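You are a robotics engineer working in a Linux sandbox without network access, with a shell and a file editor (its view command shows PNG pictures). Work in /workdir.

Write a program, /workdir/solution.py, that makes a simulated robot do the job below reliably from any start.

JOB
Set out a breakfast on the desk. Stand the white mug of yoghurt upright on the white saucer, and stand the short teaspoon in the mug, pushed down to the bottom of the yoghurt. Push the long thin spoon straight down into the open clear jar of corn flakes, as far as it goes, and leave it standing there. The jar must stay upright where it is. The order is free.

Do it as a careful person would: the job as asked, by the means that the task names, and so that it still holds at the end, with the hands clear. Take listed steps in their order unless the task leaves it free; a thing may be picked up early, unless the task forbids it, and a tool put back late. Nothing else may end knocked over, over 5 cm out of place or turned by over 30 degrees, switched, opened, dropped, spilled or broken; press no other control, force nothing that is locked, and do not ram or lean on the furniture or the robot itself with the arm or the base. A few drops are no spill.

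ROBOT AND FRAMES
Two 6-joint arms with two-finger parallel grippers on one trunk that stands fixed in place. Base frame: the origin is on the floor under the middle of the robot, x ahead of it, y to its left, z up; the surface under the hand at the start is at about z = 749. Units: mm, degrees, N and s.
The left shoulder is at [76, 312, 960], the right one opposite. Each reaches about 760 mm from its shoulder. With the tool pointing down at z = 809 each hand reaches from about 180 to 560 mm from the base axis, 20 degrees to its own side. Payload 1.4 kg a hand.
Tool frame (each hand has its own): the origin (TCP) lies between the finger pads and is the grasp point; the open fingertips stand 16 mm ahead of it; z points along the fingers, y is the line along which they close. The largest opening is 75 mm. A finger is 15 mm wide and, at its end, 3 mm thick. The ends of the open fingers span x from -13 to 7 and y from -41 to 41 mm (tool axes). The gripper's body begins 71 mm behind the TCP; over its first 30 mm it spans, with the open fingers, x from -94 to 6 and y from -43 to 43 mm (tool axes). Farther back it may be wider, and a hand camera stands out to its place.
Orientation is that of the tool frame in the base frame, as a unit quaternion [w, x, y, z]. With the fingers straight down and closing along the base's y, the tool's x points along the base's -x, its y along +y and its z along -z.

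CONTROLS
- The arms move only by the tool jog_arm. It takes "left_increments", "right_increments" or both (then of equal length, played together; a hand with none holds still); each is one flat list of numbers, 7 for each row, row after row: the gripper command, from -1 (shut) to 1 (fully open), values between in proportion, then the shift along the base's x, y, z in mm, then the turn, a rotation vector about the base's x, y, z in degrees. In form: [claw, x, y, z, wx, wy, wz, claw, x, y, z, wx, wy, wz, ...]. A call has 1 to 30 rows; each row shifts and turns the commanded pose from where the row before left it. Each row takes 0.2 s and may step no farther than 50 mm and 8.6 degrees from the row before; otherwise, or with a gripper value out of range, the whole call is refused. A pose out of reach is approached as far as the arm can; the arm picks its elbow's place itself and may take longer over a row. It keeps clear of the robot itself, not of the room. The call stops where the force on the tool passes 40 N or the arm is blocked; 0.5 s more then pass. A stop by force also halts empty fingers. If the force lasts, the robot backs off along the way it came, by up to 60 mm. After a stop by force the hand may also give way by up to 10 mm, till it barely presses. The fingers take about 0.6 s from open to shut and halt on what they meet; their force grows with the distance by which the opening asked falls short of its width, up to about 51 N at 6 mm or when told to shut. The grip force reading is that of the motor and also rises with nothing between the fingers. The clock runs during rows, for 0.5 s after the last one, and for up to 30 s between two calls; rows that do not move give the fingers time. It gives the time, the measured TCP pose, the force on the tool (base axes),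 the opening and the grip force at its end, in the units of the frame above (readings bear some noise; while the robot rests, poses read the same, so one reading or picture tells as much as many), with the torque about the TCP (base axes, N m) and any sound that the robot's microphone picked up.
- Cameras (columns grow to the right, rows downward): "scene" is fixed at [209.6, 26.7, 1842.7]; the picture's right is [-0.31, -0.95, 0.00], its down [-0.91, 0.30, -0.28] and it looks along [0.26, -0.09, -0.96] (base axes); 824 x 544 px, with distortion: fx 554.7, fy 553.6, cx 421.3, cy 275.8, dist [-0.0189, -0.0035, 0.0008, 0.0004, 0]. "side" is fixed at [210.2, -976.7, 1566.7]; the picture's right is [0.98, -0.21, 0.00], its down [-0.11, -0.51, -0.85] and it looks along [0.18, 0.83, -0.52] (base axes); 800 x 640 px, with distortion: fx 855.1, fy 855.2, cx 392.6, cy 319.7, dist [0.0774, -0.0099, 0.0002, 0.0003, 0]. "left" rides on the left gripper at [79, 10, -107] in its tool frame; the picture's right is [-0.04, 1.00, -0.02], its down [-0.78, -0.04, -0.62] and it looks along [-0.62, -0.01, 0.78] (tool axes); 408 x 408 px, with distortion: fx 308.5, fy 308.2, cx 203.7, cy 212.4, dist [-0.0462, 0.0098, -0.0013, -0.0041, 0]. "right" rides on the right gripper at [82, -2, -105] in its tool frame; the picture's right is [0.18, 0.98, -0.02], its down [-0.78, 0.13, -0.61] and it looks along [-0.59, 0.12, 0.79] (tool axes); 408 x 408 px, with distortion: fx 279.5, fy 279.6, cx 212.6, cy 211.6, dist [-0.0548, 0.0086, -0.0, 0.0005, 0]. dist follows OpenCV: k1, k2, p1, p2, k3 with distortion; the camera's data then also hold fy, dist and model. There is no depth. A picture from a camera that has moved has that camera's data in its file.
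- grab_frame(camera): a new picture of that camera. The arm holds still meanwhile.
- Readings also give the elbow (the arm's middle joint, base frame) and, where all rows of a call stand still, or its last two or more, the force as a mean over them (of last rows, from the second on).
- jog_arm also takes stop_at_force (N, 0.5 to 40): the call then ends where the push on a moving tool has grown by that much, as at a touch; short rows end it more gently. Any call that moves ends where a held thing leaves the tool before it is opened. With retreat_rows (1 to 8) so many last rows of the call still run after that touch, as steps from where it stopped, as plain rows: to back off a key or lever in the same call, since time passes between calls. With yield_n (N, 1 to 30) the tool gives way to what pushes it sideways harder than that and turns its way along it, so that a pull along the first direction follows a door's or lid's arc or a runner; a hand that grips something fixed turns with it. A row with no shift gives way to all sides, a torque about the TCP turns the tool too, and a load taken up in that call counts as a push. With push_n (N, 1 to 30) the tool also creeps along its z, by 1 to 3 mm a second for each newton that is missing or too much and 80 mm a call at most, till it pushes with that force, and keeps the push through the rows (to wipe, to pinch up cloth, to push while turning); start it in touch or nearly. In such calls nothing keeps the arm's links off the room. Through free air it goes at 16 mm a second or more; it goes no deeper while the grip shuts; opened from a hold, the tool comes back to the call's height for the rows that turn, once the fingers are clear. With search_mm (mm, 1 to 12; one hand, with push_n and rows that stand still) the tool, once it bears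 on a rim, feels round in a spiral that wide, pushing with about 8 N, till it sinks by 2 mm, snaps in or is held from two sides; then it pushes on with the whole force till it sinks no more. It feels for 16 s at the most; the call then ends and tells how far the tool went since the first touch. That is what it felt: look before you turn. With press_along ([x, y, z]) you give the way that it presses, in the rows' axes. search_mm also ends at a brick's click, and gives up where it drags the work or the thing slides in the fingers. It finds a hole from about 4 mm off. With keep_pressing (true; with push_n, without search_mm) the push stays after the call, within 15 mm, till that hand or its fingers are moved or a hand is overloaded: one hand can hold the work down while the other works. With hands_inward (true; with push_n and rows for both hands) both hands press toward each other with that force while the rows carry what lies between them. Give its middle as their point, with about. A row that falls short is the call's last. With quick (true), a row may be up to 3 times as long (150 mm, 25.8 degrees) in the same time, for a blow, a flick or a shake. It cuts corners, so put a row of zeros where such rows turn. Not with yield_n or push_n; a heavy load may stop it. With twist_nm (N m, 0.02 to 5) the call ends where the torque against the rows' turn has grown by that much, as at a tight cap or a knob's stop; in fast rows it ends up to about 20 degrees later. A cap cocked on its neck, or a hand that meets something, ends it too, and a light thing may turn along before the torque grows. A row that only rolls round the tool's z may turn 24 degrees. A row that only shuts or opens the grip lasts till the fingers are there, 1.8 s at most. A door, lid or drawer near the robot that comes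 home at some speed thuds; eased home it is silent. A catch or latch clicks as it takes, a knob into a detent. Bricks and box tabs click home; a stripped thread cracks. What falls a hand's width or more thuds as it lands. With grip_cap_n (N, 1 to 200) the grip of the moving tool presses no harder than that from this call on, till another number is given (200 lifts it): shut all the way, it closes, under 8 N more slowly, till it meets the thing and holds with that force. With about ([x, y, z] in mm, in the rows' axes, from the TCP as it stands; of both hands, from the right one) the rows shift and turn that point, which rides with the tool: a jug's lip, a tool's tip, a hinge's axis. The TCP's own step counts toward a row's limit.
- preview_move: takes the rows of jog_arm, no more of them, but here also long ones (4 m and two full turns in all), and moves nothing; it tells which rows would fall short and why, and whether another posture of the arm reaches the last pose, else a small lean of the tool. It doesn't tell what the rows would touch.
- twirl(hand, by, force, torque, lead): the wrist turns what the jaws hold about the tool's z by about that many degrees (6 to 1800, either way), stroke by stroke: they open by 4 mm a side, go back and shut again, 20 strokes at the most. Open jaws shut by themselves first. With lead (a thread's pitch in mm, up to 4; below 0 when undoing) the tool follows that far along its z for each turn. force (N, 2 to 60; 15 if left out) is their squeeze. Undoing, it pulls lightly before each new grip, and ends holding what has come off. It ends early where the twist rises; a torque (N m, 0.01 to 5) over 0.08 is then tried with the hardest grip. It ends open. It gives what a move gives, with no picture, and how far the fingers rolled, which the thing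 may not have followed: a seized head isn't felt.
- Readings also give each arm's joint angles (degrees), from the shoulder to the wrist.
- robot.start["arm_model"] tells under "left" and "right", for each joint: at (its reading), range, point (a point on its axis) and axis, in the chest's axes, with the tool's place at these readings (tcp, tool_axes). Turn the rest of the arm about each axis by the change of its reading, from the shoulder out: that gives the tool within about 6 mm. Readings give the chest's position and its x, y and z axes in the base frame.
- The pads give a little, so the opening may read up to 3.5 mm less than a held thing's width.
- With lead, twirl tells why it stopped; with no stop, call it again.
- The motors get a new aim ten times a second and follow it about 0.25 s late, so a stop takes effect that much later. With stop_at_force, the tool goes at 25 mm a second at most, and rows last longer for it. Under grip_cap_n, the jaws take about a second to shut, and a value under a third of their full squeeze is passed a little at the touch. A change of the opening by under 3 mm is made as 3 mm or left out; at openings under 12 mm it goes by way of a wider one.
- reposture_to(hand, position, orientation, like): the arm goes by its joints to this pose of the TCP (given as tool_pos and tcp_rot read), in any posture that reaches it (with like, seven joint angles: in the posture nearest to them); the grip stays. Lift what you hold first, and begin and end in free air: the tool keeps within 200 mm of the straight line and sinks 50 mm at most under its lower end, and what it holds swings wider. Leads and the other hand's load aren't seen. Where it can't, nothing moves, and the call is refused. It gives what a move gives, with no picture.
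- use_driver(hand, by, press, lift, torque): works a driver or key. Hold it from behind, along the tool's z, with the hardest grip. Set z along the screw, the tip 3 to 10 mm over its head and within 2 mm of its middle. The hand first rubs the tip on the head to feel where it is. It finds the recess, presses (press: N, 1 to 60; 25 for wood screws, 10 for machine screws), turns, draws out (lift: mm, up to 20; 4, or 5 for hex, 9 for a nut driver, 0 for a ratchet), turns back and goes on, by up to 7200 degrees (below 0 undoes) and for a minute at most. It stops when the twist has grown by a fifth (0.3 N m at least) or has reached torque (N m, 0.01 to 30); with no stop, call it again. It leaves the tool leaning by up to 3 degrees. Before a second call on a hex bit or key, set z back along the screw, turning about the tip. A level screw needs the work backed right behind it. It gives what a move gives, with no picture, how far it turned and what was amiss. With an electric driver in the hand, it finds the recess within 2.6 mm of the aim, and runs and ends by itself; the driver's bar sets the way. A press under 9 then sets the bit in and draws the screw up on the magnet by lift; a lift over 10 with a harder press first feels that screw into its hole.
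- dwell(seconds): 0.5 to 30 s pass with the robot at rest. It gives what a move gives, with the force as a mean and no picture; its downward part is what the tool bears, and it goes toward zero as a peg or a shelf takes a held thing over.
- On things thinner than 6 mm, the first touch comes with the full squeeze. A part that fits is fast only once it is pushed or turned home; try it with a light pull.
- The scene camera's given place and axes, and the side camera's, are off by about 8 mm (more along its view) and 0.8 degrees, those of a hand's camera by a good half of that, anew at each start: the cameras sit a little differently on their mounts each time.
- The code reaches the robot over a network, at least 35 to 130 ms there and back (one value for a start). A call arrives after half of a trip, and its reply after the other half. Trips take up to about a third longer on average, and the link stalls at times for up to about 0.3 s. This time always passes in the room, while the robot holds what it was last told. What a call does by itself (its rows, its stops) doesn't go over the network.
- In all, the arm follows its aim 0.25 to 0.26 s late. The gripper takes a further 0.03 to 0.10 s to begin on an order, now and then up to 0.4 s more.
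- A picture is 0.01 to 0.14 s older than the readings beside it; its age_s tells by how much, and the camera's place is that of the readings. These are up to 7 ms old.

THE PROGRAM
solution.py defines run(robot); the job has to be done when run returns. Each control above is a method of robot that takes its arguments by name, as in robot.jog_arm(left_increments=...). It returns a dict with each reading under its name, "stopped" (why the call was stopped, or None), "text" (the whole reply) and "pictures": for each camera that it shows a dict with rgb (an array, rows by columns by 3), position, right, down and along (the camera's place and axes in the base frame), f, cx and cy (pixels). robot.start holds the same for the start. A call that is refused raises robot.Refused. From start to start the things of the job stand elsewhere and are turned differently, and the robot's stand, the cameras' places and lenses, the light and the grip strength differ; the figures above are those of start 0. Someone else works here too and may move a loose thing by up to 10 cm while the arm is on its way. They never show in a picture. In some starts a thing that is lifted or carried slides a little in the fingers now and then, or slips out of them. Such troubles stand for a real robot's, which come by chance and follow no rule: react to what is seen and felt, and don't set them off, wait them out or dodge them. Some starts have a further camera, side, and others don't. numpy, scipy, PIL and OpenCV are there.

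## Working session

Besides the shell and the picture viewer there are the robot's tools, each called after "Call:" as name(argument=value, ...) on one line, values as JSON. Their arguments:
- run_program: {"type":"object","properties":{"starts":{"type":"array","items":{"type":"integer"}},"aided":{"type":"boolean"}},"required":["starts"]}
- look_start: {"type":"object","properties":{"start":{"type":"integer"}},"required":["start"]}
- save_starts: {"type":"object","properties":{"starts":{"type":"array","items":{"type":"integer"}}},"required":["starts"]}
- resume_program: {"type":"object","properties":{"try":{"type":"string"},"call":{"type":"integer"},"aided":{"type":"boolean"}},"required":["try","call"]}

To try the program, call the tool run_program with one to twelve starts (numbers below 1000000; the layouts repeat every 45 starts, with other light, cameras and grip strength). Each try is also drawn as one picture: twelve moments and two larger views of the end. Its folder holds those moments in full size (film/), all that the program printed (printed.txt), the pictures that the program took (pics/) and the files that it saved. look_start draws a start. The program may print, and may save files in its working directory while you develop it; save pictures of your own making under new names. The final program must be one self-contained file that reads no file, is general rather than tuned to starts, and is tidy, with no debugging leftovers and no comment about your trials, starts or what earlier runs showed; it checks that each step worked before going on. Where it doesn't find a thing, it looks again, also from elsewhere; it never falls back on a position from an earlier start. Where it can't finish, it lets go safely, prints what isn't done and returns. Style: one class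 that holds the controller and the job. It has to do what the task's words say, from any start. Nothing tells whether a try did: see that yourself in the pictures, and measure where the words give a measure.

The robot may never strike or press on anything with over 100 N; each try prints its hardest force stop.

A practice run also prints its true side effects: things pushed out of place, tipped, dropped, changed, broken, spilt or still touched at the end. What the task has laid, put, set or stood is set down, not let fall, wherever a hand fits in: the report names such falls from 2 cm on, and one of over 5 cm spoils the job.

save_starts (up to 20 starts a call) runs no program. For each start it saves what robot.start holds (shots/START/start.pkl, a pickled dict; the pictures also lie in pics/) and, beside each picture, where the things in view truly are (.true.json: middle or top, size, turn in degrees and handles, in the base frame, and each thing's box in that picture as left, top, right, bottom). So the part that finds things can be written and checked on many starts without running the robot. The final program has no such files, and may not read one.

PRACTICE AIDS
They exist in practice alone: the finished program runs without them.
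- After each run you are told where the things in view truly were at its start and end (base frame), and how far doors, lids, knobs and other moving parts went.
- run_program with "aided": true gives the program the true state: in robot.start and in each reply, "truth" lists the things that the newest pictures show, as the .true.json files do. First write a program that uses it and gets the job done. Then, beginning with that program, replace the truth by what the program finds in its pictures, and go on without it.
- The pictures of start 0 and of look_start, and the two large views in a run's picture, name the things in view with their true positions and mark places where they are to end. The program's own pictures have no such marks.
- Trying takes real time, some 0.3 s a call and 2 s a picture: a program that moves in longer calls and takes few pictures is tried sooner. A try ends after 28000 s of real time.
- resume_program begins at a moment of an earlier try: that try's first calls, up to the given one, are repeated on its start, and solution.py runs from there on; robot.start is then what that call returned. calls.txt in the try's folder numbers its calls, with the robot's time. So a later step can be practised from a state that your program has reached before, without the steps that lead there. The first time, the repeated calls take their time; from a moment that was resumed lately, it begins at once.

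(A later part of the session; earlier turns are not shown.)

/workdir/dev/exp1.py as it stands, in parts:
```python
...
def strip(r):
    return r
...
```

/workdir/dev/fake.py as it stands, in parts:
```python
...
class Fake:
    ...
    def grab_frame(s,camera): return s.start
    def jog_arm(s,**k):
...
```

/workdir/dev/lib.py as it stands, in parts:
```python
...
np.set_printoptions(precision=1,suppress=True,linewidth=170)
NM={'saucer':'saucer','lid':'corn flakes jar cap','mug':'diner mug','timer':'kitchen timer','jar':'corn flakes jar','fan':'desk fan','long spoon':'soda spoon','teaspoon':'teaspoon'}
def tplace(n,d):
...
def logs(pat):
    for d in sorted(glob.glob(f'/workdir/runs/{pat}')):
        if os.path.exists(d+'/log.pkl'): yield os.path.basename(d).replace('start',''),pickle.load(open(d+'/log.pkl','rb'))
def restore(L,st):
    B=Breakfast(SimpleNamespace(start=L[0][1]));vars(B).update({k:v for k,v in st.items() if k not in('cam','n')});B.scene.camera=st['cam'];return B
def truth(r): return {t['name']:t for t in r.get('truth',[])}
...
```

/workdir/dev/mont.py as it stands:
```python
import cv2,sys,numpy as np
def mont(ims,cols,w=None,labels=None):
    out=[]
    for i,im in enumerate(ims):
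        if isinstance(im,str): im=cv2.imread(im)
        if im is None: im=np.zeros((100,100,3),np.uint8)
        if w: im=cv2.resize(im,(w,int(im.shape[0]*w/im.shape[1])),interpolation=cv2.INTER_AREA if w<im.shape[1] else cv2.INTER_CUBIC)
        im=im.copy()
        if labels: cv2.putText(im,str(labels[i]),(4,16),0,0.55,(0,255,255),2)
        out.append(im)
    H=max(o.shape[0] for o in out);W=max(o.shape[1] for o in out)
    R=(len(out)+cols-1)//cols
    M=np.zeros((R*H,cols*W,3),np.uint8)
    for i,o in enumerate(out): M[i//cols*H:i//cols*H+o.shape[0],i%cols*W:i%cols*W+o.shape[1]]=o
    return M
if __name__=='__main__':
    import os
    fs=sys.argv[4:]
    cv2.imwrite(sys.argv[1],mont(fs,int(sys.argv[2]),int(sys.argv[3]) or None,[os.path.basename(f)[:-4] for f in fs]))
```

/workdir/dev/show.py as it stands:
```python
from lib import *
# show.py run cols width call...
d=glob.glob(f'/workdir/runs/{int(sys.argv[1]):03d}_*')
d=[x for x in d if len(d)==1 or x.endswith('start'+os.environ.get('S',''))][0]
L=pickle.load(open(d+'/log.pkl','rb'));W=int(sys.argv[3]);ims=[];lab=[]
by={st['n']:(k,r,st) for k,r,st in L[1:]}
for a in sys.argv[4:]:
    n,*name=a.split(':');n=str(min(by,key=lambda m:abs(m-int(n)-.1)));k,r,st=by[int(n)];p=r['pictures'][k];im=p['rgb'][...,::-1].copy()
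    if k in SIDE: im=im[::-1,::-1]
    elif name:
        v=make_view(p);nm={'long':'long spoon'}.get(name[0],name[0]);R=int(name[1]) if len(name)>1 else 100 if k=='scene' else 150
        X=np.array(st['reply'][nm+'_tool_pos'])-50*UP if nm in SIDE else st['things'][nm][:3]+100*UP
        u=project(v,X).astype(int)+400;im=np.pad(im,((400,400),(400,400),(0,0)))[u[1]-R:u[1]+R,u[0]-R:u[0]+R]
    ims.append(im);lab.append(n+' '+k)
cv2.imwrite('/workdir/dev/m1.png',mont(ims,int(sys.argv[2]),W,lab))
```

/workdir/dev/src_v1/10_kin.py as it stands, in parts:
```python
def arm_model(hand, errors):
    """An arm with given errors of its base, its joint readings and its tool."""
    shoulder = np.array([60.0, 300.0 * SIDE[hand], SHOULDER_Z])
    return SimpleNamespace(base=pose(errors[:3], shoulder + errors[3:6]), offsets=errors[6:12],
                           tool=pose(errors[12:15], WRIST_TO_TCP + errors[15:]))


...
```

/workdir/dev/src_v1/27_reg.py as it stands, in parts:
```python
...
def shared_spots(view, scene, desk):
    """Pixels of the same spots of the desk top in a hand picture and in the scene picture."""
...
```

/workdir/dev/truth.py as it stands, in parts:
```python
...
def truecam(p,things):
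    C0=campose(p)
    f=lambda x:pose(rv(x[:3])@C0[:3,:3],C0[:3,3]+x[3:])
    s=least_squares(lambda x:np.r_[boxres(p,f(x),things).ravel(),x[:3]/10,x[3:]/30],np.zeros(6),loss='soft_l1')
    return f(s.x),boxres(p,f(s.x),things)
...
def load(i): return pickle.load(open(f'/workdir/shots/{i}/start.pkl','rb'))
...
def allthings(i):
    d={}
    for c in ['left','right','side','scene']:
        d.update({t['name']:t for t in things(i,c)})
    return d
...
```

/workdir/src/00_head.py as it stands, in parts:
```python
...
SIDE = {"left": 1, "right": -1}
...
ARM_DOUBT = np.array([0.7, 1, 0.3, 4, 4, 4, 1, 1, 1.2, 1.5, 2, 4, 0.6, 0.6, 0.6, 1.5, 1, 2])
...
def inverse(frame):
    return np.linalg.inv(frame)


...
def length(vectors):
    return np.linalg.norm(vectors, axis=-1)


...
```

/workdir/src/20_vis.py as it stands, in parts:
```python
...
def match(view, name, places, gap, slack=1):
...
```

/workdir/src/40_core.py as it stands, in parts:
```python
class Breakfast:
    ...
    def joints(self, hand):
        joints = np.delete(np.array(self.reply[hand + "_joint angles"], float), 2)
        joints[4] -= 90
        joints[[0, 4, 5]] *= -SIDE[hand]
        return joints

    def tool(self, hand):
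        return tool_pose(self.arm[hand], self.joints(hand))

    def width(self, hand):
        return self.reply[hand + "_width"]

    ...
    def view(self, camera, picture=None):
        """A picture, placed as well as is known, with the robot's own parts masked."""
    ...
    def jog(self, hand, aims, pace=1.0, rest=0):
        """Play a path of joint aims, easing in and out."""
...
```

```bash
cd /workdir; cat > dev/brief.py <<'EOF'
import sys,re,glob
for a in sys.argv[1:]:
    run,st,*rng=a.split(':');lo,hi=(map(int,rng) if rng else (0,9999))
    out=[];n=0
    for l in open(glob.glob(f'/workdir/runs/{int(run):03d}_start{st}')[0]+'/log.txt'):
        m=re.match(r'\[(\d+) \d+s\] +(.*)',l)
        if not m:
            if not l.startswith('Taking') and lo<=n<=hi and l.strip() and '^^' not in l: out.append('\n'+l.strip()[:110])
            continue
        n,t=int(m[1]),re.sub(r' +',' ',m[2]).replace('[ ','[').replace('.0,',',').replace('.0]',']')
        if not lo<=n<=hi: continue
        w=t.replace('long spoon','long').split()
        if w[0]=='plan': out.append(f'\n{n} '+' '.join(w[1:]))
        elif w[0] in('down','shut','bottom'): out.append(f'{w[0]}={float(w[1]):.1f}')
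        elif w[0]=='truth' and w[1]!='scene': out.append(f't{w[6]}')
        elif w[0]=='close': out.append(f'cl{w[-2]}')
        elif w[0]=='TROUBLE': out.append(f'!{n} '+t[8:].replace('; the commanded pose is now the measured one','')[:60])
        elif w[0] not in('step','survey','confirm','truth','mug'): out.append(t[:80])
        elif w[0]=='mug' and float(w[-1])<60: out.append('off'+w[-1])
    print('==',a,' '.join(out))
EOF
python3 dev/brief.py 14:0 14:9 14:20 14:1:0:270 14:1:460:999
```

```text
== 14:0 
3 long left False 13.91 [-0.2 -0. -1. ] [40.6 0. 18.4] 
26 long left False 17.61 [-0.4 -0. -0.9] [26.6 0. 19.9] cl0.78 down=-0.7 shut=10.8 t1 t1 bottom=-0.5 t0 
68 long left True 30.0 [0.2 -0. -1. ] [-84. 0. 18.] cl0.93 down=0.8 shut=10.8 t1 t89 bottom=-0.3 t89 
123 mug right True 17.0 [0.3 -0.7 -0.6] [-32.7 -9.5 89.6] 
143 mug right True 22.0 [0.4 -0.5 -0.8] [-28.7 -18.6 90.8] cl0.52 down=-0.3 shut=9.2 t1 t1 bottom=-4.3 t2 off4.54 
190 teaspoon right True 30.0 [0.2 -0. -1. ] [-51.5 0. 18. ] cl0.9 down=0.4 shut=10.8 t1 t90 bottom=-3.8 t90 off3.08
== 14:9 
3 long right False 2.35 [-0.5 0.2 -0.8] [-37.3 -4. 17.1] 
23 long right False 4.55 [-0.5 0.3 -0.8] [-37.8 -6.3 17. ] cl0.98 down=3.6 shut=0.0 !40 the fingers have no proper hold of the long spoon 
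42 long right False -8.28 [-0.5 0.3 -0.8] [-37.8 -6.3 17. ] cl0.98 down=3.4 !56 stopped in row 2 (right hand): the force on the tool passed  
59 long left False -1.72 [0. 0.1 -1. ] [57. -2.2 15.8] 
80 long left False 2.79 [0. 0.1 -1. ] [57. -2.2 15.8] cl0.81 down=4.4 shut=21.8 !102 the fingers have no proper hold of the long spoon 
105 long left False 2.87 [0. 0.1 -1. ] [57. -2.2 15.8] cl0.84 down=3.8 shut=21.8 !122 the fingers have no proper hold of the long spoon 
125 long left False 3.6 [0. 0.1 -1. ] [57. -2.2 15.8] cl0.81 down=3.9 shut=21.8 !143 the fingers have no proper hold of the long spoon 
146 long right False 3.21 [-0.6 0.1 -0.8] [53.4 -2.4 17. ] cl0.81 down=2.4 shut=10.5 t2 t2 bottom=1.5 t3 
183 long left True 18.56 [0.6 0.1 -0.8] [-92.5 -2.9 20.4] cl0.99 down=-3.4 shut=10.9 t5 t92 bottom=1.1 t91 
239 mug right True 22.0 [0.6 -0.3 -0.8] [-20.6 -27.3 90.8] cl0.6 down=-3.8 shut=6.2 t1 t1 bottom=-4.2 t1 off1.07 
289 teaspoon right True 30.0 [0.2 -0. -1. ] [-51.5 0. 18. ] cl0.95 down=1.2 shut=10.9 t1 t90 bottom=-2.0 t90 off1.34
== 14:20 
3 long left False 10.75 [-0.6 -0. -0.8] [17.4 0. 17.1] 
23 long left False 10.71 [-0.6 -0. -0.8] [17.4 0. 17.1] cl0.92 down=-0.4 shut=10.7 t2 t1 bottom=0.4 t0 
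60 long left True 30.0 [0.2 -0. -1. ] [-84. 0. 18.] cl0.94 down=1.5 shut=10.9 t5 t98 bottom=-4.2 t98 
112 mug left True 20.51 [-0.6 0.2 -0.8] [-7.7 -33.4 90.8] cl0.55 down=0.2 shut=5.2 t2 t3 bottom=1.0 t3 off13.52 
160 mug left True 30.0 [-0. -0. -1.] [-24.1 24.2 92. ] cl0.61 down=-0.5 shut=7.6 t1 t1 bottom=0.0 t1 off4.04 
200 teaspoon left True 19.21 [0.2 -0. -1. ] [-51.5 0. 18. ] cl0.93 down=1.1 shut=10.9 t1 t89 bottom=-2.3 t90 off10.4 
249 mug left True -999.0 [0. 0. -1.] [-3. -34. 92.] !249 no hand has room to bring the mug to the saucer off10.5 
250 mug left True -999.0 [0. 0. -1.] [-3. -34. 92.] !250 no hand has room to bring the mug to the saucer off10.5 
251 mug left True -999.0 [0. 0. -1.] [-3. -34. 92.] !251 no hand has room to bring the mug to the saucer off9.48
== 14:1:0:270 
4 long left False -13.13 [-0.5 0.3 -0.8] [-6.6 -5. 20.4] 
25 long left False -16.65 [-0.3 0.3 -0.9] [-10.3 -3.9 19.7] cl0.98 down=4.3 shut=0.0 !42 the fingers have no proper hold of the long spoon 
44 long right False -19.16 [-0.5 0.3 -0.8] [-19.8 -6.3 17. ] 
64 long right False -17.86 [-0.5 0.3 -0.8] [-19.8 -6.3 17. ] cl0.9 down=7.8 shut=0.0 !84 the fingers have no proper hold of the long spoon 
87 long left True -999.0 [-0.6 0.1 -0.8] [-90.7 -1.7 17. ] !87 no hand has room to bring the long spoon to the jar 
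88 long left True -999.0 [-0.6 0.1 -0.8] [-90.7 -1.7 17. ] !88 no hand has room to bring the long spoon to the jar 
89 long left True -999.0 [-0.6 0.1 -0.8] [-90.7 -1.7 17. ] !89 no hand has room to bring the long spoon to the jar 
90 long left True -999.0 [-0.6 0.1 -0.8] [-90.7 -1.7 17. ] !90 no hand has room to bring the long spoon to the jar 
91 long left True -999.0 [-0.6 0.1 -0.8] [-90.7 -1.7 17. ] !91 no hand has room to bring the long spoon to the jar 
92 mug right True 17.4 [0.8 0.4 -0.5] [-15.9 30.1 90.5] cl0.57 down=0.7 shut=12.2 t7 t7 bottom=6.7 t6 off9.26 
142 teaspoon right False 22.0 [0.3 -0. -0.9] [11.6 0. 17.4] cl0.86 down=2.6 !154 stopped in row 3 (right hand): the force on the tool passed  off9.25 off8.31 !200 the teaspoon is nowhere to be seen off9.26 off9.27 !245 the teaspoon is nowhere to be seen off9.24
== 14:1:460:999 Traceback (most recent call last): 
File "solution.py", line 1381, in run 
with contextlib.redirect_stdout(f): B.run() 
File "solution.py", line 1340, in run 
self.advance(todo[0]) 
File "solution.py", line 1310, in advance 
self.look([view for hand in SIDE for view in self.calibrate(hand)]) 
File "solution.py", line 945, in calibrate 
shift = max((find_fingers(view, self.mount[hand], self.width(hand)) for _, view in shots), 
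key=lambda found: found[1])[0] 
ValueError: max() iterable argument is empty
```

```bash
cd /workdir && python3 dev/brief.py 14:8 14:12 | cut -c1-330; awk -F'[][ ]' '($2>=32&&$2<=37)||($2>=51&&$2<=56)' runs/014_start9/log.txt | grep step | cut -c1-120;  awk -F'[][ ]' '($2>=149&&$2<=154)' runs/014_start1/log.txt | cut -c1-260
```

```text
== 14:8 
3 long left True 20.5 [0.3 -0.1 -0.9] [-87.1 0.9 19.5] 
25 long left True 24.79 [0.2 -0.1 -1. ] [-84. -0.1 18. ] cl0.9 down=-0.2 shut=10.9 t1 t91 bottom=2.7 t90 
81 long left False 23.5 [0.2 -0. -1. ] [42. 0. 18.] cl0.47 !87 the long spoon is no longer where it was 
90 long left False 23.5 [0.2 -0. -1. ] [42. 0. 18.] cl0.49 down=0.7 shut=10.9 t90 t90 bottom=0.5 t90 !167 the long spoon is nowhere to be seen !209 the long spoon is nowhere to be seen !251 the long spoon is nowhere to be seen !294 the long spoon is nowhere to be seen 
338 long left True 30.0 [0.2 -0. -1. ] [-84. 0. 18.] cl0.38 !344 the long spoon is no longer where it was 
347 mug right True -6.85 [-0.9 0.3 -0.3] [6.5 33.8 93.9] cl0.33 !357 the mug is no longer where it was 
360 mug right True -6.58 [-0.9 0.3 -0.3] [6.5 33.8 93.9] cl0.38 down=0.8 shut=10.7 t2 t4 bottom=3.9 t3 !447 the teaspoon is nowhere to be seen off9.83 
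489 mug right True 26.0 [-0.3 0.1 -0.9] [-1.1 -34.3 92.4] cl0.55 down=1.5 shut=6.8 t1 t1 bottom=-2.1 t0 off0.85 !571 the teaspoon is nowhere to be seen off5.28 !614 the teaspoon is nowhere to be seen off0.67 
657 teaspoon right True 30.0 [0.2 -0. -1. ] [-51.5 0. 18. ] cl0.15 !662 the teaspoon is no longer where it was off2.65 !692 the teaspoon is nowhere to be seen off2.85 
733 teaspoon left True 30.0 [0.2 -0. -1. ] [-51.5 0. 18. ] cl0.88 down=-1.0 shut=10.9 t1 t90 bottom=-1.7 t91 off8.6 
Not done: the long spoon has not been brought to the jar.
== 14:12 
3 long left False 1.58 [-0.2 0.1 -1. ] [-43.9 -2.1 17.1] 
62 long left False -2.78 [0.6 -0. -0.8] [51.5 0. 20.6] cl0.6 down=-0.1 shut=11.0 t2 t2 bottom=-0.3 t1 
103 long left True 17.37 [0. -0.1 -1. ] [-81. 2.2 15.8] cl0.98 down=5.4 shut=10.7 t3 t90 bottom=-2.5 t90 
159 mug right True 18.6 [0.6 0.5 -0.5] [-22.2 25.8 89.6] cl0.49 down=0.1 shut=11.3 t13 !183 stopped in row 6 (right hand): the held thing left the tool 
216 mug right True 18.79 [-0.6 0. -0.8] [4.2 34. 90.8] cl0.57 down=-3.2 shut=8.1 t1 !240 the saucer is no longer where it was t2 bottom=0.9 t1 
305 long left True 18.98 [0.2 -0. -1. ] [-84. 0. 18.] cl0.22 !311 the long spoon is no longer where it was 
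355 long right True 30.0 [0.2 -0. -1. ] [-84. 0. 18.] cl0.95 down=2.2 shut=11.0 t79 t79 bottom=-25.7 t79 
453 mug right True 22.0 [0.3 -0.6 -0.8] [-31.5 -13.4 90.8] cl0.58 down=-0.1 shut=7.0 t2 !481 the saucer is no longer where it was t1 bottom=0.9 t0 
501 mug right True 22.0 [0.3 -0.6 -0.8] [-31.5 -13.4 90.8] cl0.52 down=0.9 shut=7.0 t0 t1 bottom=-0.6 t1 off3.73 off3.64 !588 the teaspoon is nowhere to be seen off3.69 off3.71 !628 the teaspoon is nowhere to be seen off3.79 off3.57 !668 the teaspoon is nowhere to be seen off3.66 off3.65 !708 the teaspoon is nowhere to be seen o
831 teaspoon left True -999.0 [-0.6 0.1 -0.8] [-58.2 -1.7 17. ] !831 no hand has room to bring the teaspoon to the mug off3.62 off3.72 
871 teaspoon right True 30.0 [0.2 -0. -1. ] [-51.5 0. 18. ] cl0.53 down=1.8 shut=0.0 !886 the fingers have no proper hold of the teaspoon off3.59 off3.77 !927 the teaspoon is nowhere to be seen off3.7 
Not done: the teaspoon has not been brought to the mug.
[32 82s]    step [1.8 3.  2.2] [ 0.5 -0.4  0. ] z 24.9 [0.9, 0.5, 2.1] 35.9
[33 83s]    step [-0.2  1.1  1.5] [ 0.  -0.2 -0.2] z 20.4 [-1.7, -3.0, 4.1] 35.9
[34 84s]    step [1.  0.6 6.1] [ 0.1 -0.2 -0. ] z 20.5 [-2.0, -1.5, 5.1] 35.9
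[35 85s]    step [0.5 1.  6. ] [ 0.1 -0.2  0. ] z 20.5 [-3.2, -3.4, 6.3] 35.9
[37 88s]    step [ -1.   -1.2 -17.3] [-0.3  0.2  0.1] z 18.0 [0.0, 0.8, -2.4] 0.0
[51 119s]    step [3.6 2.5 2.8] [ 0.6 -0.7 -0.2] z 29.8 [1.8, 2.6, 1.3] 35.9
[52 120s]    step [-0.1  0.8 -1.6] [ 0.2 -0.1 -0. ] z 25.4 [3.8, 3.3, 0.0] 35.9
[53 121s]    step [ 0.3 -0.2  3.2] [ 0.1 -0.  -0.1] z 22.6 [-0.3, 0.0, 2.4] 35.9
[54 122s]    step [-1.4  0.4  3.6] [-0.1  0.1  0. ] z 20.2 [-6.0, -6.6, 4.5] 35.9
[55 123s]    step [-0.7  0.2  6.2] [-0.   0.1 -0. ] z 20.4 [-4.8, -5.3, 7.1] 35.9
[149 337s]    step [2.1 2.8 2.2] [ 0.6 -0.4  0.1] z 30.0 [-0.1, 0.5, 2.2] 35.9
[150 338s]    step [-0.5  0.4 -0.3] [ 0.1 -0.2  0. ] z 27.2 [-0.1, 1.1, 1.1] 35.9
[151 338s]    step [-1.4 -1.4  0. ] [-0.1  0.2 -0.1] z 21.2 [-1.7, -1.3, 1.8] 35.9
[152 339s]    step [-1.  -1.4  5.3] [-0.2  0.2 -0.1] z 20.5 [-4.8, -4.9, 5.9] 35.9
[153 340s]    step [-0.9 -1.2  5.6] [-0.4  0.4 -0.2] z 20.1 [-3.1, -2.8, 9.0] 35.6
[153 340s] down 2.63
[154 342s] TROUBLE stopped in row 3 (right hand): the force on the tool passed its limit at 40 N (the readings are from after the stop); the commanded pose is now the measured one
```

```bash
cd /workdir && export OMP_NUM_THREADS=1 OPENBLAS_NUM_THREADS=1; awk -F'[][ ]' '($2>=168&&$2<=183)||($2>=228&&$2<=240)' runs/014_start12/log.txt | cut -c1-140; cd dev; python3 - <<'EOF'
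from lib import *
for nm,L in logs('014_start12'):
    last={}
    for k,r,st in L[1:]:
        T=truth(r)
        for n in ('saucer','diner mug','corn flakes jar'):
            if n in T and length(np.subtract(T[n]['centre'],last.get(n,0)))>4: last[n]=T[n]['centre'];print(st['n'],n,last[n],end='; ')
EOF
rm -f m1.png; S=12 python3 show.py 14 3 400 164 176 190:saucer:110 232 240:saucer:110 481:saucer:110
```

```text
[168 313s]    step [-1.4  0.8 -4.3] [ 0. -0. -0.] z 99.1 [4.7, 1.8, 1.8] 46.1
[169 314s]    step [-1.6 -0.2  0.5] [-0.   0.3 -0. ] z 93.6 [-6.2, -2.0, 0.9] 46.1
[170 315s]    step [-0.4  0.2  0. ] [ 0.   0.2 -0. ] z 89.6 [2.9, 1.4, 1.0] 46.1
[170 315s] down 0.05
[171 317s] shut 11.3 59.3
[173 320s]    step [ -0.2  -1.3 -15.7] [-0.1  0.4 -0.2] z 94.6 [7.3, 3.0, -2.8] 11.3
[174 321s]    step [ -6.9  -3.7 -16.2] [-1.2  2.6  0.1] z 96.4 [-0.5, 0.2, -5.3] 11.3
[175 322s]    step [ -8.   -3.7 -17.2] [-0.9  2.8 -0.1] z 97.2 [-3.6, -1.8, -5.3] 11.3
[176 323s]    step [ 2.5  1.  11.3] [ 0.1 -0.6  0.1] z 126.5 [15.1, 3.3, -3.3] 3.8
[177 323s]   truth right [729.0, -32.0, 809.0] 25.0 13 [748.0, 870.0] model [725.5 -46.2 826.8] [99.4 10.6  1. ]
[178 326s]    step [1.8 1.8 1.4] [ 0.6 -1.2  0.6] z 126.0 [12.4, 4.4, -5.0] 2.9
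[179 328s]    step [-0.4  0.2  0.7] [-0.2  0.5 -0. ] z 125.2 [13.9, 4.9, -4.2] 2.9
[180 330s]    step [-1.1 -0.9 -0.5] [0.3 0.3 0. ] z 124.1 [6.7, 2.1, -4.5] 2.9
[181 333s]    step [-1.9  1.  -1.1] [-0.   0.2  0.3] z 123.4 [5.8, 1.4, -4.6] 2.9
[182 335s]    step [-0.8  0.7  0.8] [ 0.3 -0.1  0. ] z 125.4 [8.9, 3.0, -4.5] 2.9
[183 336s] TROUBLE stopped in row 6 (right hand): the held thing left the tool; the commanded pose is now the measured one
[228 447s]    step [ -6.9  -3.4 -17.1] [-1.2  1.7  0.1] z 89.5 [-10.9, -2.2, -4.0] 8.1
[229 448s]    step [-3.8 -4.  -7.4] [-1.2  1.3 -0.2] z 100.1 [-9.2, -2.3, -5.7] 8.1
[230 449s]    step [ -3.3  -2.5 -12.2] [-0.9  1.3 -0.5] z 105.9 [-11.8, -1.9, -6.9] 8.1
[231 450s]    step [0.8 0.6 0. ] [ 0.  -0.  -0.1] z 123.9 [-4.4, -1.0, -6.4] 7.8
[232 450s]   truth right [608.0, -82.0, 827.0] 32.0 1 [779.0, 875.0] model [ 596.2 -114.7  820.6] [-43.9 -89.8  -0. ]
[233 455s]    step [-0.3  3.7  0.3] [0.4 0.7 1.1] z 126.1 [9.2, 3.0, -3.5] 7.8
[234 458s]    step [-2.8  0.2 -0.9] [0.3 0.5 0. ] z 124.8 [8.0, 1.9, -4.7] 7.8
[235 461s]    step [0.1 0.2 1.8] [ 0.  -0.1 -0.1] z 127.5 [6.9, 1.6, -4.6] 7.8
[236 463s]    step [-3.1 -2.3 -1.2] [ 0.1  0.3 -0.2] z 124.5 [5.6, 0.9, -4.2] 7.8
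[237 465s]    step [1.6 0.2 1.5] [-0.1  0.3  0.3] z 127.3 [5.5, 0.7, -5.4] 7.8
[238 467s]    step [-2.3  0.6 -0.1] [0.5 0.2 0. ] z 125.7 [9.5, 2.1, -5.6] 7.8
[239 469s]    step [-0.4  0.6 -1.1] [-0. -0. -0.] z 124.7 [3.7, -0.3, -4.8] 7.8
[240 469s]   truth scene [517.0, -161.0, 829.0] -22.0 1 [781.0, 876.0] model [ 488.5 -164.4  821.3] [-98.5 -17.3  -0.1]
[240 469s] confirm saucer 42 -0.0
[240 469s] TROUBLE the saucer is no longer where it was
3 saucer [557.0, -125.0, 759.0]; 3 diner mug [722.0, -38.0, 795.0]; 3 corn flakes jar [544.0, 26.0, 823.0]; 177 diner mug [729.0, -32.0, 809.0]; 188 saucer [508.0, -153.0, 759.0]; 188 diner mug [616.0, -84.0, 795.0]; 232 saucer [502.0, -160.0, 759.0]; 232 diner mug [608.0, -82.0, 827.0]; 240 diner mug [517.0, -161.0, 829.0]; 251 diner mug [607.0, -80.0, 829.0]; 259 diner mug [611.0, -82.0, 796.0]; 351 corn flakes jar [556.0, 25.0, 823.0]; 475 saucer [498.0, -163.0, 759.0]; 475 diner mug [607.0, -80.0, 826.0]; 481 diner mug [505.0, -144.0, 828.0]; 487 diner mug [610.0, -79.0, 827.0]; 495 diner mug [612.0, -79.0, 795.0]; 520 diner mug [613.0, -76.0, 832.0]; 532 diner mug [503.0, -146.0, 830.0]; 543 diner mug [506.0, -145.0, 805.0]; 
```

View /workdir/dev/m1.png

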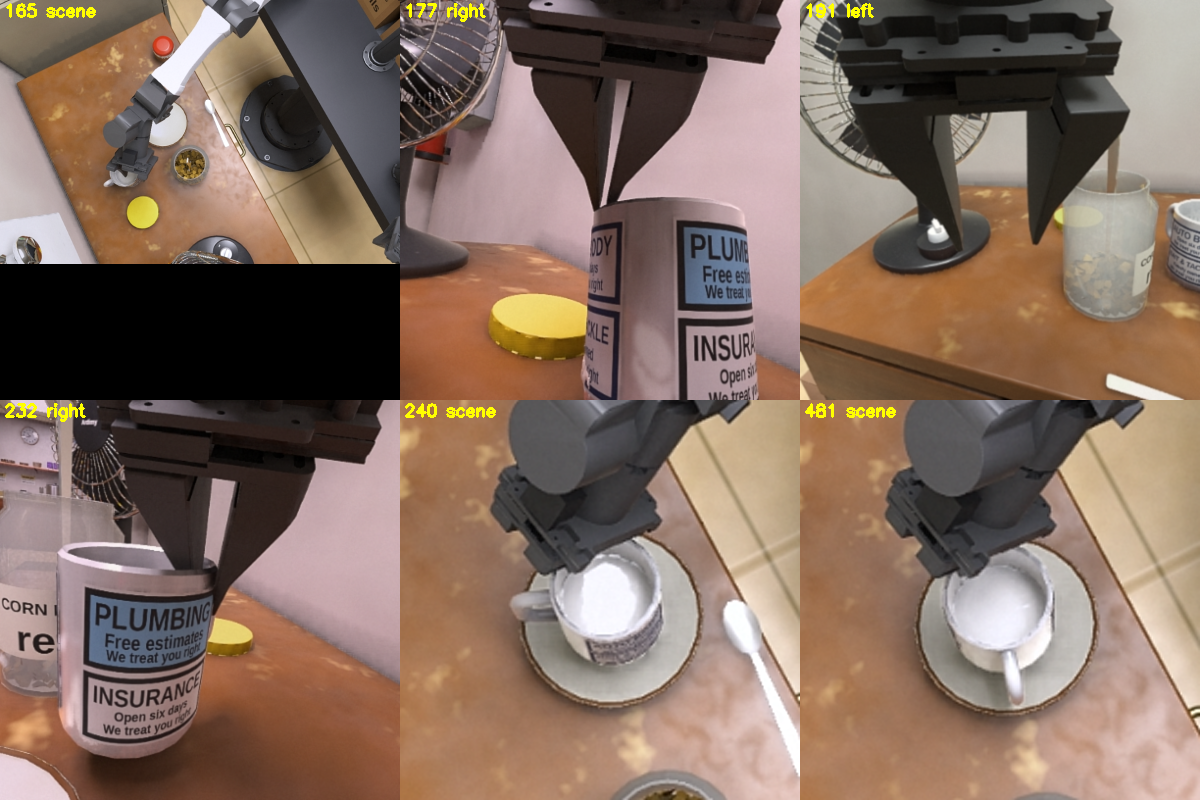

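```bash
cd /workdir/dev && export OMP_NUM_THREADS=1 OPENBLAS_NUM_THREADS=1; cat > j2.py <<'EOF'
from lib import *
for nm,L in logs(sys.argv[1]):
    o=[];last=None
    for k,r,st in L[1:]:
        T=truth(r)
        if 'corn flakes jar' in T: J=np.array(T['corn flakes jar']['centre'])
        if 'soda spoon' in T and T['soda spoon']['tilt']>45 and T['soda spoon']['centre'][2]-J[2]<60:
            t=T['soda spoon'];c=np.array(t['centre'])-J
            if last is None or length(c-last)>1.5:
                last=c;o.append(f'{st["n"]}:{c.astype(int)} t{t["tilt"]} y{t["yaw"]:.0f} h{np.ptp(t["foot_top_z"]):.0f}')
                if st['held'] and st['held'].name=='long spoon':
                    B=restore(L,st);F=B.tool(B.held.hand)@inverse(B.held.hold);o[-1]+=f' side{np.degrees(F[2,1]):.1f}'
    print(nm,' | '.join(o[:4]))
EOF
python3 j2.py '01[024]_*'; python3 - <<'EOF'
from lib import *
for nm,L in logs('01[24]_*'):
    o=[]
    for k,r,st in L[1:]:
        T=truth(r)
        if st['held'] and st['held'].name=='mug' and k!='scene' and 'diner mug' in T:
            B=restore(L,st);F=B.tool(B.held.hand)@inverse(B.held.hold);t=T['diner mug']
            z0=TR.allthings(int(nm.split('_')[1]))['saucer']['foot_top_z'][0]
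            o.append(f'{st["n"]} L{np.degrees(np.arccos(-B.held.hold[2,2])):.0f} w{B.width(k)} t{t["tilt"]} low{t["foot_top_z"][0]-z0-F[2,3]+B.height:.0f}')
    print(nm,' | '.join(o[:8]))
for s,n in ((1,154),(9,56)):
    for j in pickle.load(open(f'../runs/014_start{s}/jog.pkl','rb')):
        if j[0] in(n-1,n): print({k[6:]:v for k,v in j[4].items() if 'joint' not in k and 'elbow' not in k and 'rot' not in k})
EOF
```

```text
010_13 70:[ 4 -1 37] t91 y-2 h216 side0.0 | 75:[ 7  1 37] t90 y-169 h216
010_2 71:[ 5 -5 37] t94 y-32 h216 side0.1 | 76:[ 9 -6 37] t90 y-30 h216
012_2 67:[ 1 -3 37] t91 y-38 h216 side0.2
012_42 163:[ 5  5 37] t95 y31 h216 side0.0 | 177:[-15  -9  32] t110 y33 h205
014_0 109:[-2 -1 37] t89 y172 h217 side-0.6 | 123:[14 14 35] t76 y-142 h211
014_1 
014_12 146:[ 1 -3 37] t90 y136 h216 side-0.2 | 351:[ 20 -12  35] t79 y154 h213
014_20 99:[ 7 10 36] t98 y47 h214 side0.3 | 112:[-7 -9 28] t114 y53 h199
014_8 67:[-1  0 37] t90 y75 h216 side-0.1 | 81:[ 3  0 37] t90 y170 h216
014_9 226:[-3  2 37] t91 y-74 h216 side0.0 | 239:[-17  12  34] t105 y-33 h210
012_2 119 L40 w7.6 t1 low-4 | 133 L40 w7.6 t0 low-1 | 141 L40 w7.6 t1 low1
012_42 193 L50 w5.0 t3 low-9 | 205 L50 w4.0 t8 low-9 | 211 L50 w3.8 t10 low-9
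014_0 161 L40 w9.2 t1 low-1 | 173 L40 w9.2 t1 low3 | 184 L40 w9.2 t2 low5
014_1 110 L63 w10.3 t7 low-12 | 127 L63 w10.0 t7 low-9 | 136 L63 w9.7 t6 low-7
014_12 177 L57 w3.8 t13 low-37 | 232 L40 w7.8 t1 low-2 | 251 L40 w7.8 t2 low-2 | 259 L40 w7.8 t1 low1 | 475 L40 w5.5 t2 low-6 | 487 L40 w5.2 t1 low-5 | 495 L40 w5.2 t0 low0 | 520 L40 w7.0 t0 low-2
014_20 128 L40 w4.6 t2 low-6 | 143 L40 w4.4 t3 low-4 | 154 L40 w4.4 t3 low-3 | 178 L0 w7.3 t1 low-2 | 185 L0 w7.3 t1 low-2 | 194 L0 w7.3 t1 low0
014_8 379 L75 w10.4 t2 low-14 | 390 L75 w10.3 t4 low-8 | 400 L75 w10.3 t3 low-5 | 504 L20 w5.7 t1 low0 | 514 L20 w5.7 t1 low0 | 524 L20 w5.6 t0 low3
014_9 257 L40 w6.2 t1 low1 | 272 L40 w6.2 t1 low4 | 283 L40 w6.2 t1 low5
{'tool_pos': [356.0, 35.1, 763.6], 'contact_force': [-3.1, -2.8, 9.0], 'torque': [-0.02, -0.14, -0.08], 'width': 35.6, 'gripper_force': 0.0}
{'tool_pos': [363.9, 43.4, 765.7], 'contact_force': [1.1, 1.1, -0.8], 'mean force': [-3.59, -3.81, 7.66], 'torque': [0.01, 0.01, -0.01], 'width': 10.8, 'gripper_force': 53.3}
{'tool_pos': [453.2, 81.3, 765.1], 'contact_force': [-4.8, -5.3, 7.1], 'torque': [0.14, 0.06, 0.04], 'width': 35.9, 'gripper_force': 0.1}
{'tool_pos': [456.4, 89.8, 767.9], 'contact_force': [1.5, 1.2, 0.0], 'mean force': [-6.05, -6.11, 8.41], 'torque': [0.05, -0.04, 0.0], 'width': 0.0, 'gripper_force': 45.3}
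```

```bash
cd /workdir && awk -F'[][ ]' '($2>=93&&$2<=115)' runs/014_start0/log.txt | cut -c1-120; cat > solution.py <<'EOF'
import numpy as np
def run(robot):
    def st(r,tag):
        g=robot.grab_frame(camera='left')
        t=[t for t in g['truth'] if t['name']=='soda spoon']
        t=t[0] if t else {}
        print(tag,r['time'],r['left_tool_pos'],r['left_width'],t.get('centre'),t.get('tilt'),t.get('yaw'),t.get('foot_top_z'))
    st(robot.start,'held')
    for k in (1,1,5,15,30):
        r=robot.jog_arm(left_increments=[-.04,0,0,0,0,0,0]*k);st(r,'free')
EOF
```

```text
[93 224s]    step [-0.4  0.8 -2.2] [-0.2  0.2  0.1] z 306.1 [2.3, -4.9, 0.7] 10.8
[94 225s]    step [ 0.1 -0.4  5.2] [-0.8 -0.4  0.1] z 293.3 [1.0, -5.1, 1.0] 10.8
[95 227s]    step [-0.1 -0.3 -7.2] [ 0.4  0.3 -0.5] z 268.1 [-0.7, -0.3, 0.1] 10.8
[96 228s]    step [-1.1  0.6 10.5] [-1.  -0.8  0.1] z 260.6 [1.5, -1.3, 0.2] 10.8
[97 229s]    step [-1.2  0.5 -4.3] [0.4 0.5 0.1] z 238.3 [-2.9, 6.0, -1.8] 10.8
[98 230s]    step [ 1.3 -1.4  5.7] [-0.4 -0.6 -0.1] z 226.0 [0.1, -1.0, 1.1] 10.8
[99 232s]    step [ 1.3 -0.7  2.6] [-0.2 -0.6  0.1] z 213.6 [0.7, -0.5, 1.4] 10.8
[100 233s]    step [-0.5  1.1 -1.5] [0.3 0.1 0.4] z 204.4 [-0.6, -2.4, 2.2] 10.8
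[101 234s]    step [0.2 0.6 2.8] [ 0.2 -0.1  0.3] z 201.3 [-0.4, -2.9, 2.3] 10.8
[102 235s]    step [0.9 1.1 1.8] [ 0.5 -0.7  0.3] z 197.0 [1.2, -3.7, 2.7] 10.8
[103 236s]    step [-0.7  2.5  5.8] [ 0.2 -1.6  0.8] z 196.8 [0.6, 1.8, 2.9] 10.8
[104 238s]    step [0.6 1.5 5.7] [ 0.2 -0.9  0.5] z 196.6 [-2.6, 8.0, 2.3] 10.8
[105 239s]    step [0.  0.2 4.9] [ 0.3 -0.4  0.2] z 195.5 [-1.3, 1.2, 4.5] 10.8
[106 240s]    step [0.7 0.7 6.2] [ 0.2 -0.5  0.2] z 195.7 [-1.5, 0.1, 6.6] 10.8
[106 240s] bottom -0.29
[108 242s]    step [ 1.5  1.  -0.7] [0.7 0.  0.1] z 197.7 [3.3, -6.1, -0.6] 10.8
[109 242s]   truth left [504.0, 96.0, 861.0] 172.0 89 [753.0, 970.0] model [525.   95.7 861.7] [  -0.     1.2 -100. ]
[111 246s]    step [ -0.5  -0.7 -10. ] [ 0.   0.6 -0.5] z 205.9 [-0.5, 2.2, -2.1] 35.9
[112 248s]    step [-0.6 -1.3 -0.7] [-0.4  0.4 -0.1] z 223.1 [0.9, -0.9, -2.5] 35.9
[113 249s]    step [ 0.2 -0.9  3.1] [-0.4  0.1 -0.3] z 244.2 [2.9, -6.3, -0.5] 35.9
[114 250s]    step [-0.7  1.5 -4.8] [ 0.2  0.  -0.2] z 257.4 [-0.9, -1.4, -1.8] 35.9
[115 252s]    step [0.2 0.  9.6] [-0.6 -0.7  0.3] z 285.0 [-1.8, 4.0, -0.9] 35.9
```

Call:
resume_program(try="014_start0", call=108, aided=true)

```text
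start 0: the program ran to its end; ended at 257 s after 11 calls; force stops 0; side effects: none; picture: runs/015_start0/film.png
truly, at the start (base frame, mm): diner mug middle [690.0, -197.0, 796.0], turned 32.0 degrees; saucer middle [471.0, -99.0, 760.0], turned -3.0 degrees; teaspoon middle [321.0, -119.0, 752.0], turned -75.0 degrees; soda spoon middle [362.0, 147.0, 752.0], turned -74.0 degrees; corn flakes jar middle [506.0, 97.0, 824.0], turned -148.0 degrees; dial middle [380.0, -258.0, 797.0], turned to 0.0 degrees (shut 0.0, open 355.0); kitchen timer middle [380.0, -258.0, 766.0], turned -83.0 degrees; desk fan vanes middle [460.0, 318.0, 1014.0], turned to 0.0 degrees (shut 0.0, open 180.0); desk fan speed dial middle [434.0, 329.0, 796.0], turned to 0.0 degrees (shut 0.0, open 120.0); desk fan middle [498.0, 300.0, 949.0], turned -115.0 degrees; permit file drawer middle [424.0, -670.0, 791.0], slid to 0.0 (shut 0.0, open 360.0); sales ledger middle [519.0, -661.0, 1002.0], turned 175.0 degrees; desk drawer middle [419.0, 31.0, 641.0], slid to 0.0 (shut 0.0, open 300.0)
truly, at the end (base frame, mm): diner mug middle [690.0, -197.0, 796.0], turned 32.0 degrees; saucer middle [471.0, -99.0, 760.0], turned -3.0 degrees; teaspoon middle [321.0, -119.0, 752.0], turned -75.0 degrees; soda spoon middle [520.0, 111.0, 859.0], turned -142.0 degrees; corn flakes jar middle [506.0, 97.0, 824.0], turned -148.0 degrees; desk fan middle [498.0, 300.0, 949.0], turned -115.0 degrees; corn flakes jar cap middle [643.0, 98.0, 757.0], turned 152.0 degrees; desk fan vanes middle [460.0, 318.0, 1014.0], turned to 0.0 degrees (shut 0.0, open 180.0); desk fan speed dial middle [434.0, 329.0, 796.0], turned to 0.0 degrees (shut 0.0, open 120.0); desk drawer middle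 [419.0, 31.0, 641.0], slid to 0.0 (shut 0.0, open 300.0); dial middle [380.0, -258.0, 797.0], turned to 0.0 degrees (shut 0.0, open 355.0); kitchen timer middle [380.0, -258.0, 766.0], turned -83.0 degrees
truly, parts that move: dial turns from 0 (shut) to 355 (open) degrees: 0 at the start, 0 to 0 on the way, 0 at the end; desk fan vanes turns from 0 (shut) to 180 (open) degrees: 0 at the start, 0 to 0 on the way, 0 at the end; desk fan speed dial turns from 0 (shut) to 120 (open) degrees: 0 at the start, 0 to 0 on the way, 0 at the end; permit file drawer slides from 0 (shut) to 360 (open) mm: 0 at the start, 0 to 0 on the way, 0 at the end; desk drawer slides from 0 (shut) to 300 (open) mm: 0 at the start, 0 to 0 on the way, 0 at the end; first aid cabinet door turns from 0 (shut) to 105 (open) degrees: 0 at the start, 0 to 0 on the way, 0 at the end
held 242.4 [504.6, 93.1, 943.7] 10.8 [504.0, 96.0, 861.0] 89 172.0 [753.0, 970.0]
free 244.0 [504.4, 92.7, 943.7] 35.9 [520.0, 111.0, 859.0] 76 -142.0 [753.0, 964.0]
free 245.0 [504.4, 92.7, 943.7] 35.9 [520.0, 111.0, 859.0] 76 -142.0 [753.0, 964.0]
free 246.8 [504.4, 92.7, 943.7] 35.9 [520.0, 111.0, 859.0] 76 -142.0 [753.0, 964.0]
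free 250.5 [504.4, 92.7, 943.7] 35.9 [520.0, 111.0, 859.0] 76 -142.0 [753.0, 964.0]
free 257.3 [504.4, 92.7, 943.7] 35.9 [520.0, 111.0, 859.0] 76 -142.0 [753.0, 964.0]
```

```bash
cd /workdir && grep survey runs/014_start0/log.txt | sed -n '2,3p;6p' | cut -c1-250; cat > solution.py <<'EOF'
import numpy as np,cv2
def run(robot):
    ims=[]
    def st(r,tag):
        g=robot.grab_frame(camera='left')
        t=[t for t in g['truth'] if t['name']=='soda spoon']
        t=t[0] if t else {}
        print(tag,r['time'],r['left_width'],t.get('centre'),t.get('tilt'),t.get('yaw'),t.get('foot_top_z'))
    for w in (13,16,20,24,28,36):
        r=robot.jog_arm(left_increments=[w/37.5-1,0,0,0,0,0,0]*2);st(r,'free')
EOF
```

```text
[3 13s] survey 5.7s z 749.0 fan[-2.5  3.7] saucer[-0.9  7. ] lid@[637.  102.6 749.    0. ] mug[-1.8  8.4] timer[0.1 8.1] jar[-2.4  4.4] long spoon[-1.   3.9] teaspoon[1.5 5.2]
[26 81s] survey 5.2s z 747.8 fan[19.2 -1.6] saucer[19.4 -2.8] lid@[660.7  95.  747.8   0. ] mug[23.1 -5.1] timer[17.5 -3.4] jar[19.4 -1.8] long spoon[18.7 -1.7] teaspoon[19.4 -3.4]
[143 318s] survey 9.5s z 751.1 fan[14.6 -4.6] saucer[ 9.4 -4. ] lid@[652.6  91.3 751.1   0. ] mug[10.3 -8.4] timer[ 6.3 -3.2] jar[11.4 -4.2] teaspoon[ 9.5 -2.8]
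```

Call:
resume_program(try="014_start0", call=108, aided=true)

```text
start 0: the program ran to its end; ended at 251 s after 12 calls; force stops 0; side effects: none; picture: runs/016_start0/film.png
truly, at the start (base frame, mm): diner mug middle [690.0, -197.0, 796.0], turned 32.0 degrees; saucer middle [471.0, -99.0, 760.0], turned -3.0 degrees; teaspoon middle [321.0, -119.0, 752.0], turned -75.0 degrees; soda spoon middle [362.0, 147.0, 752.0], turned -74.0 degrees; corn flakes jar middle [506.0, 97.0, 824.0], turned -148.0 degrees; dial middle [380.0, -258.0, 797.0], turned to 0.0 degrees (shut 0.0, open 355.0); kitchen timer middle [380.0, -258.0, 766.0], turned -83.0 degrees; desk fan vanes middle [460.0, 318.0, 1014.0], turned to 0.0 degrees (shut 0.0, open 180.0); desk fan speed dial middle [434.0, 329.0, 796.0], turned to 0.0 degrees (shut 0.0, open 120.0); desk fan middle [498.0, 300.0, 949.0], turned -115.0 degrees; permit file drawer middle [424.0, -670.0, 791.0], slid to 0.0 (shut 0.0, open 360.0); sales ledger middle [519.0, -661.0, 1002.0], turned 175.0 degrees; desk drawer middle [419.0, 31.0, 641.0], slid to 0.0 (shut 0.0, open 300.0)
truly, at the end (base frame, mm): diner mug middle [690.0, -197.0, 796.0], turned 32.0 degrees; saucer middle [471.0, -99.0, 760.0], turned -3.0 degrees; teaspoon middle [321.0, -119.0, 752.0], turned -75.0 degrees; soda spoon middle [521.0, 110.0, 859.0], turned -144.0 degrees; corn flakes jar middle [506.0, 97.0, 824.0], turned -148.0 degrees; desk fan middle [498.0, 300.0, 949.0], turned -115.0 degrees; corn flakes jar cap middle [643.0, 98.0, 757.0], turned 152.0 degrees; desk fan vanes middle [460.0, 318.0, 1014.0], turned to 0.0 degrees (shut 0.0, open 180.0); desk fan speed dial middle [434.0,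 329.0, 796.0], turned to 0.0 degrees (shut 0.0, open 120.0); desk drawer middle [419.0, 31.0, 641.0], slid to 0.0 (shut 0.0, open 300.0); dial middle [380.0, -258.0, 797.0], turned to 0.0 degrees (shut 0.0, open 355.0); kitchen timer middle [380.0, -258.0, 766.0], turned -83.0 degrees
truly, parts that move: dial turns from 0 (shut) to 355 (open) degrees: 0 at the start, 0 to 0 on the way, 0 at the end; desk fan vanes turns from 0 (shut) to 180 (open) degrees: 0 at the start, 0 to 0 on the way, 0 at the end; desk fan speed dial turns from 0 (shut) to 120 (open) degrees: 0 at the start, 0 to 0 on the way, 0 at the end; permit file drawer slides from 0 (shut) to 360 (open) mm: 0 at the start, 0 to 0 on the way, 0 at the end; desk drawer slides from 0 (shut) to 300 (open) mm: 0 at the start, 0 to 0 on the way, 0 at the end
free 244.9 13.0 [521.0, 110.0, 859.0] 76 -144.0 [753.0, 964.0]
free 246.1 15.9 [521.0, 110.0, 859.0] 76 -144.0 [753.0, 964.0]
free 247.4 20.0 [521.0, 110.0, 859.0] 76 -144.0 [753.0, 964.0]
free 248.6 24.0 [521.0, 110.0, 859.0] 76 -144.0 [753.0, 964.0]
free 249.9 27.8 [521.0, 110.0, 859.0] 76 -144.0 [753.0, 964.0]
free 251.1 35.9 [521.0, 110.0, 859.0] 76 -144.0 [753.0, 964.0]
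```

```bash
cd /workdir/dev && export OMP_NUM_THREADS=1 OPENBLAS_NUM_THREADS=1; cat > c3.py <<'EOF'
from lib import *
def one(pat):
    (nm,L),=logs(pat);out=[]
    J={j[0]:j for j in pickle.load(open(f'/workdir/runs/{pat}/jog.pkl','rb'))}
    k,r,st=[x for x in L[1:] if x[0]=='scene'][0]
    B=restore(L,st);scene=B.view('scene',r['pictures']['scene']);desk=B.desk
    C,res=TR.truecam(r['pictures']['scene'],r['truth']);z=truth(r)['saucer']['foot_top_z'][0]
    for k,r,st in L[1:]:
        if k in SIDE and not st['held'] and len(out)<70:
            B=restore(L,st);B.arm={h:arm_model(h,0*ARM_DOUBT) for h in SIDE};v=B.view(k,r['pictures'][k])
            s=shared_spots(v,scene,desk)
            if s:
                v.channels=v.hidden=None;aim=J[max(n for n in J if n<st['n'] and J[n][1]==k)][2]
                out.append((k,B.joints(k),v,*s,aim,st['n']))
    scene.channels=scene.hidden=None
    pickle.dump((scene,C,z,L[-1][2]['mount'],out),open(f'cal_{nm}.pkl','wb'));return nm,Counter(o[0] for o in out),res.std()
from multiprocessing import Pool
print(Pool(2).map(one,sys.argv[1:],1))
EOF
time python3 c3.py 014_start8 014_start12 014_start1 014_start0 014_start9 014_start20 012_start2 012_start42
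```

```text
[('014_8', Counter({'left': 35, 'right': 35}), np.float64(nan)), ('014_12', Counter({'left': 39, 'right': 31}), np.float64(nan)), ('014_1', Counter({'right': 38, 'left': 32}), np.float64(nan)), ('014_0', Counter({'right': 8, 'left': 6}), np.float64(nan)), ('014_9', Counter({'right': 5, 'left': 4}), np.float64(nan)), ('014_20', Counter({'left': 9}), np.float64(nan)), ('012_2', Counter({'right': 8, 'left': 5}), np.float64(nan)), ('012_42', Counter({'right': 6}), np.float64(nan))]
numpy/_core/_methods.py:222: RuntimeWarning: Degrees of freedom <= 0 for slice
  ret = _var(a, axis=axis, dtype=dtype, out=out, ddof=ddof,
numpy/_core/_methods.py:180: RuntimeWarning: invalid value encountered in divide
  arrmean = um.true_divide(arrmean, div, out=arrmean,
numpy/_core/_methods.py:214: RuntimeWarning: invalid value encountered in scalar divide
  ret = ret.dtype.type(ret / rcount)
numpy/_core/_methods.py:222: RuntimeWarning: Degrees of freedom <= 0 for slice
  ret = _var(a, axis=axis, dtype=dtype, out=out, ddof=ddof,
numpy/_core/_methods.py:180: RuntimeWarning: invalid value encountered in divide
  arrmean = um.true_divide(arrmean, div, out=arrmean,
numpy/_core/_methods.py:214: RuntimeWarning: invalid value encountered in scalar divide
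  ret = ret.dtype.type(ret / rcount)

real	0m56.603s
user	1m50.665s
sys	0m1.015s
```

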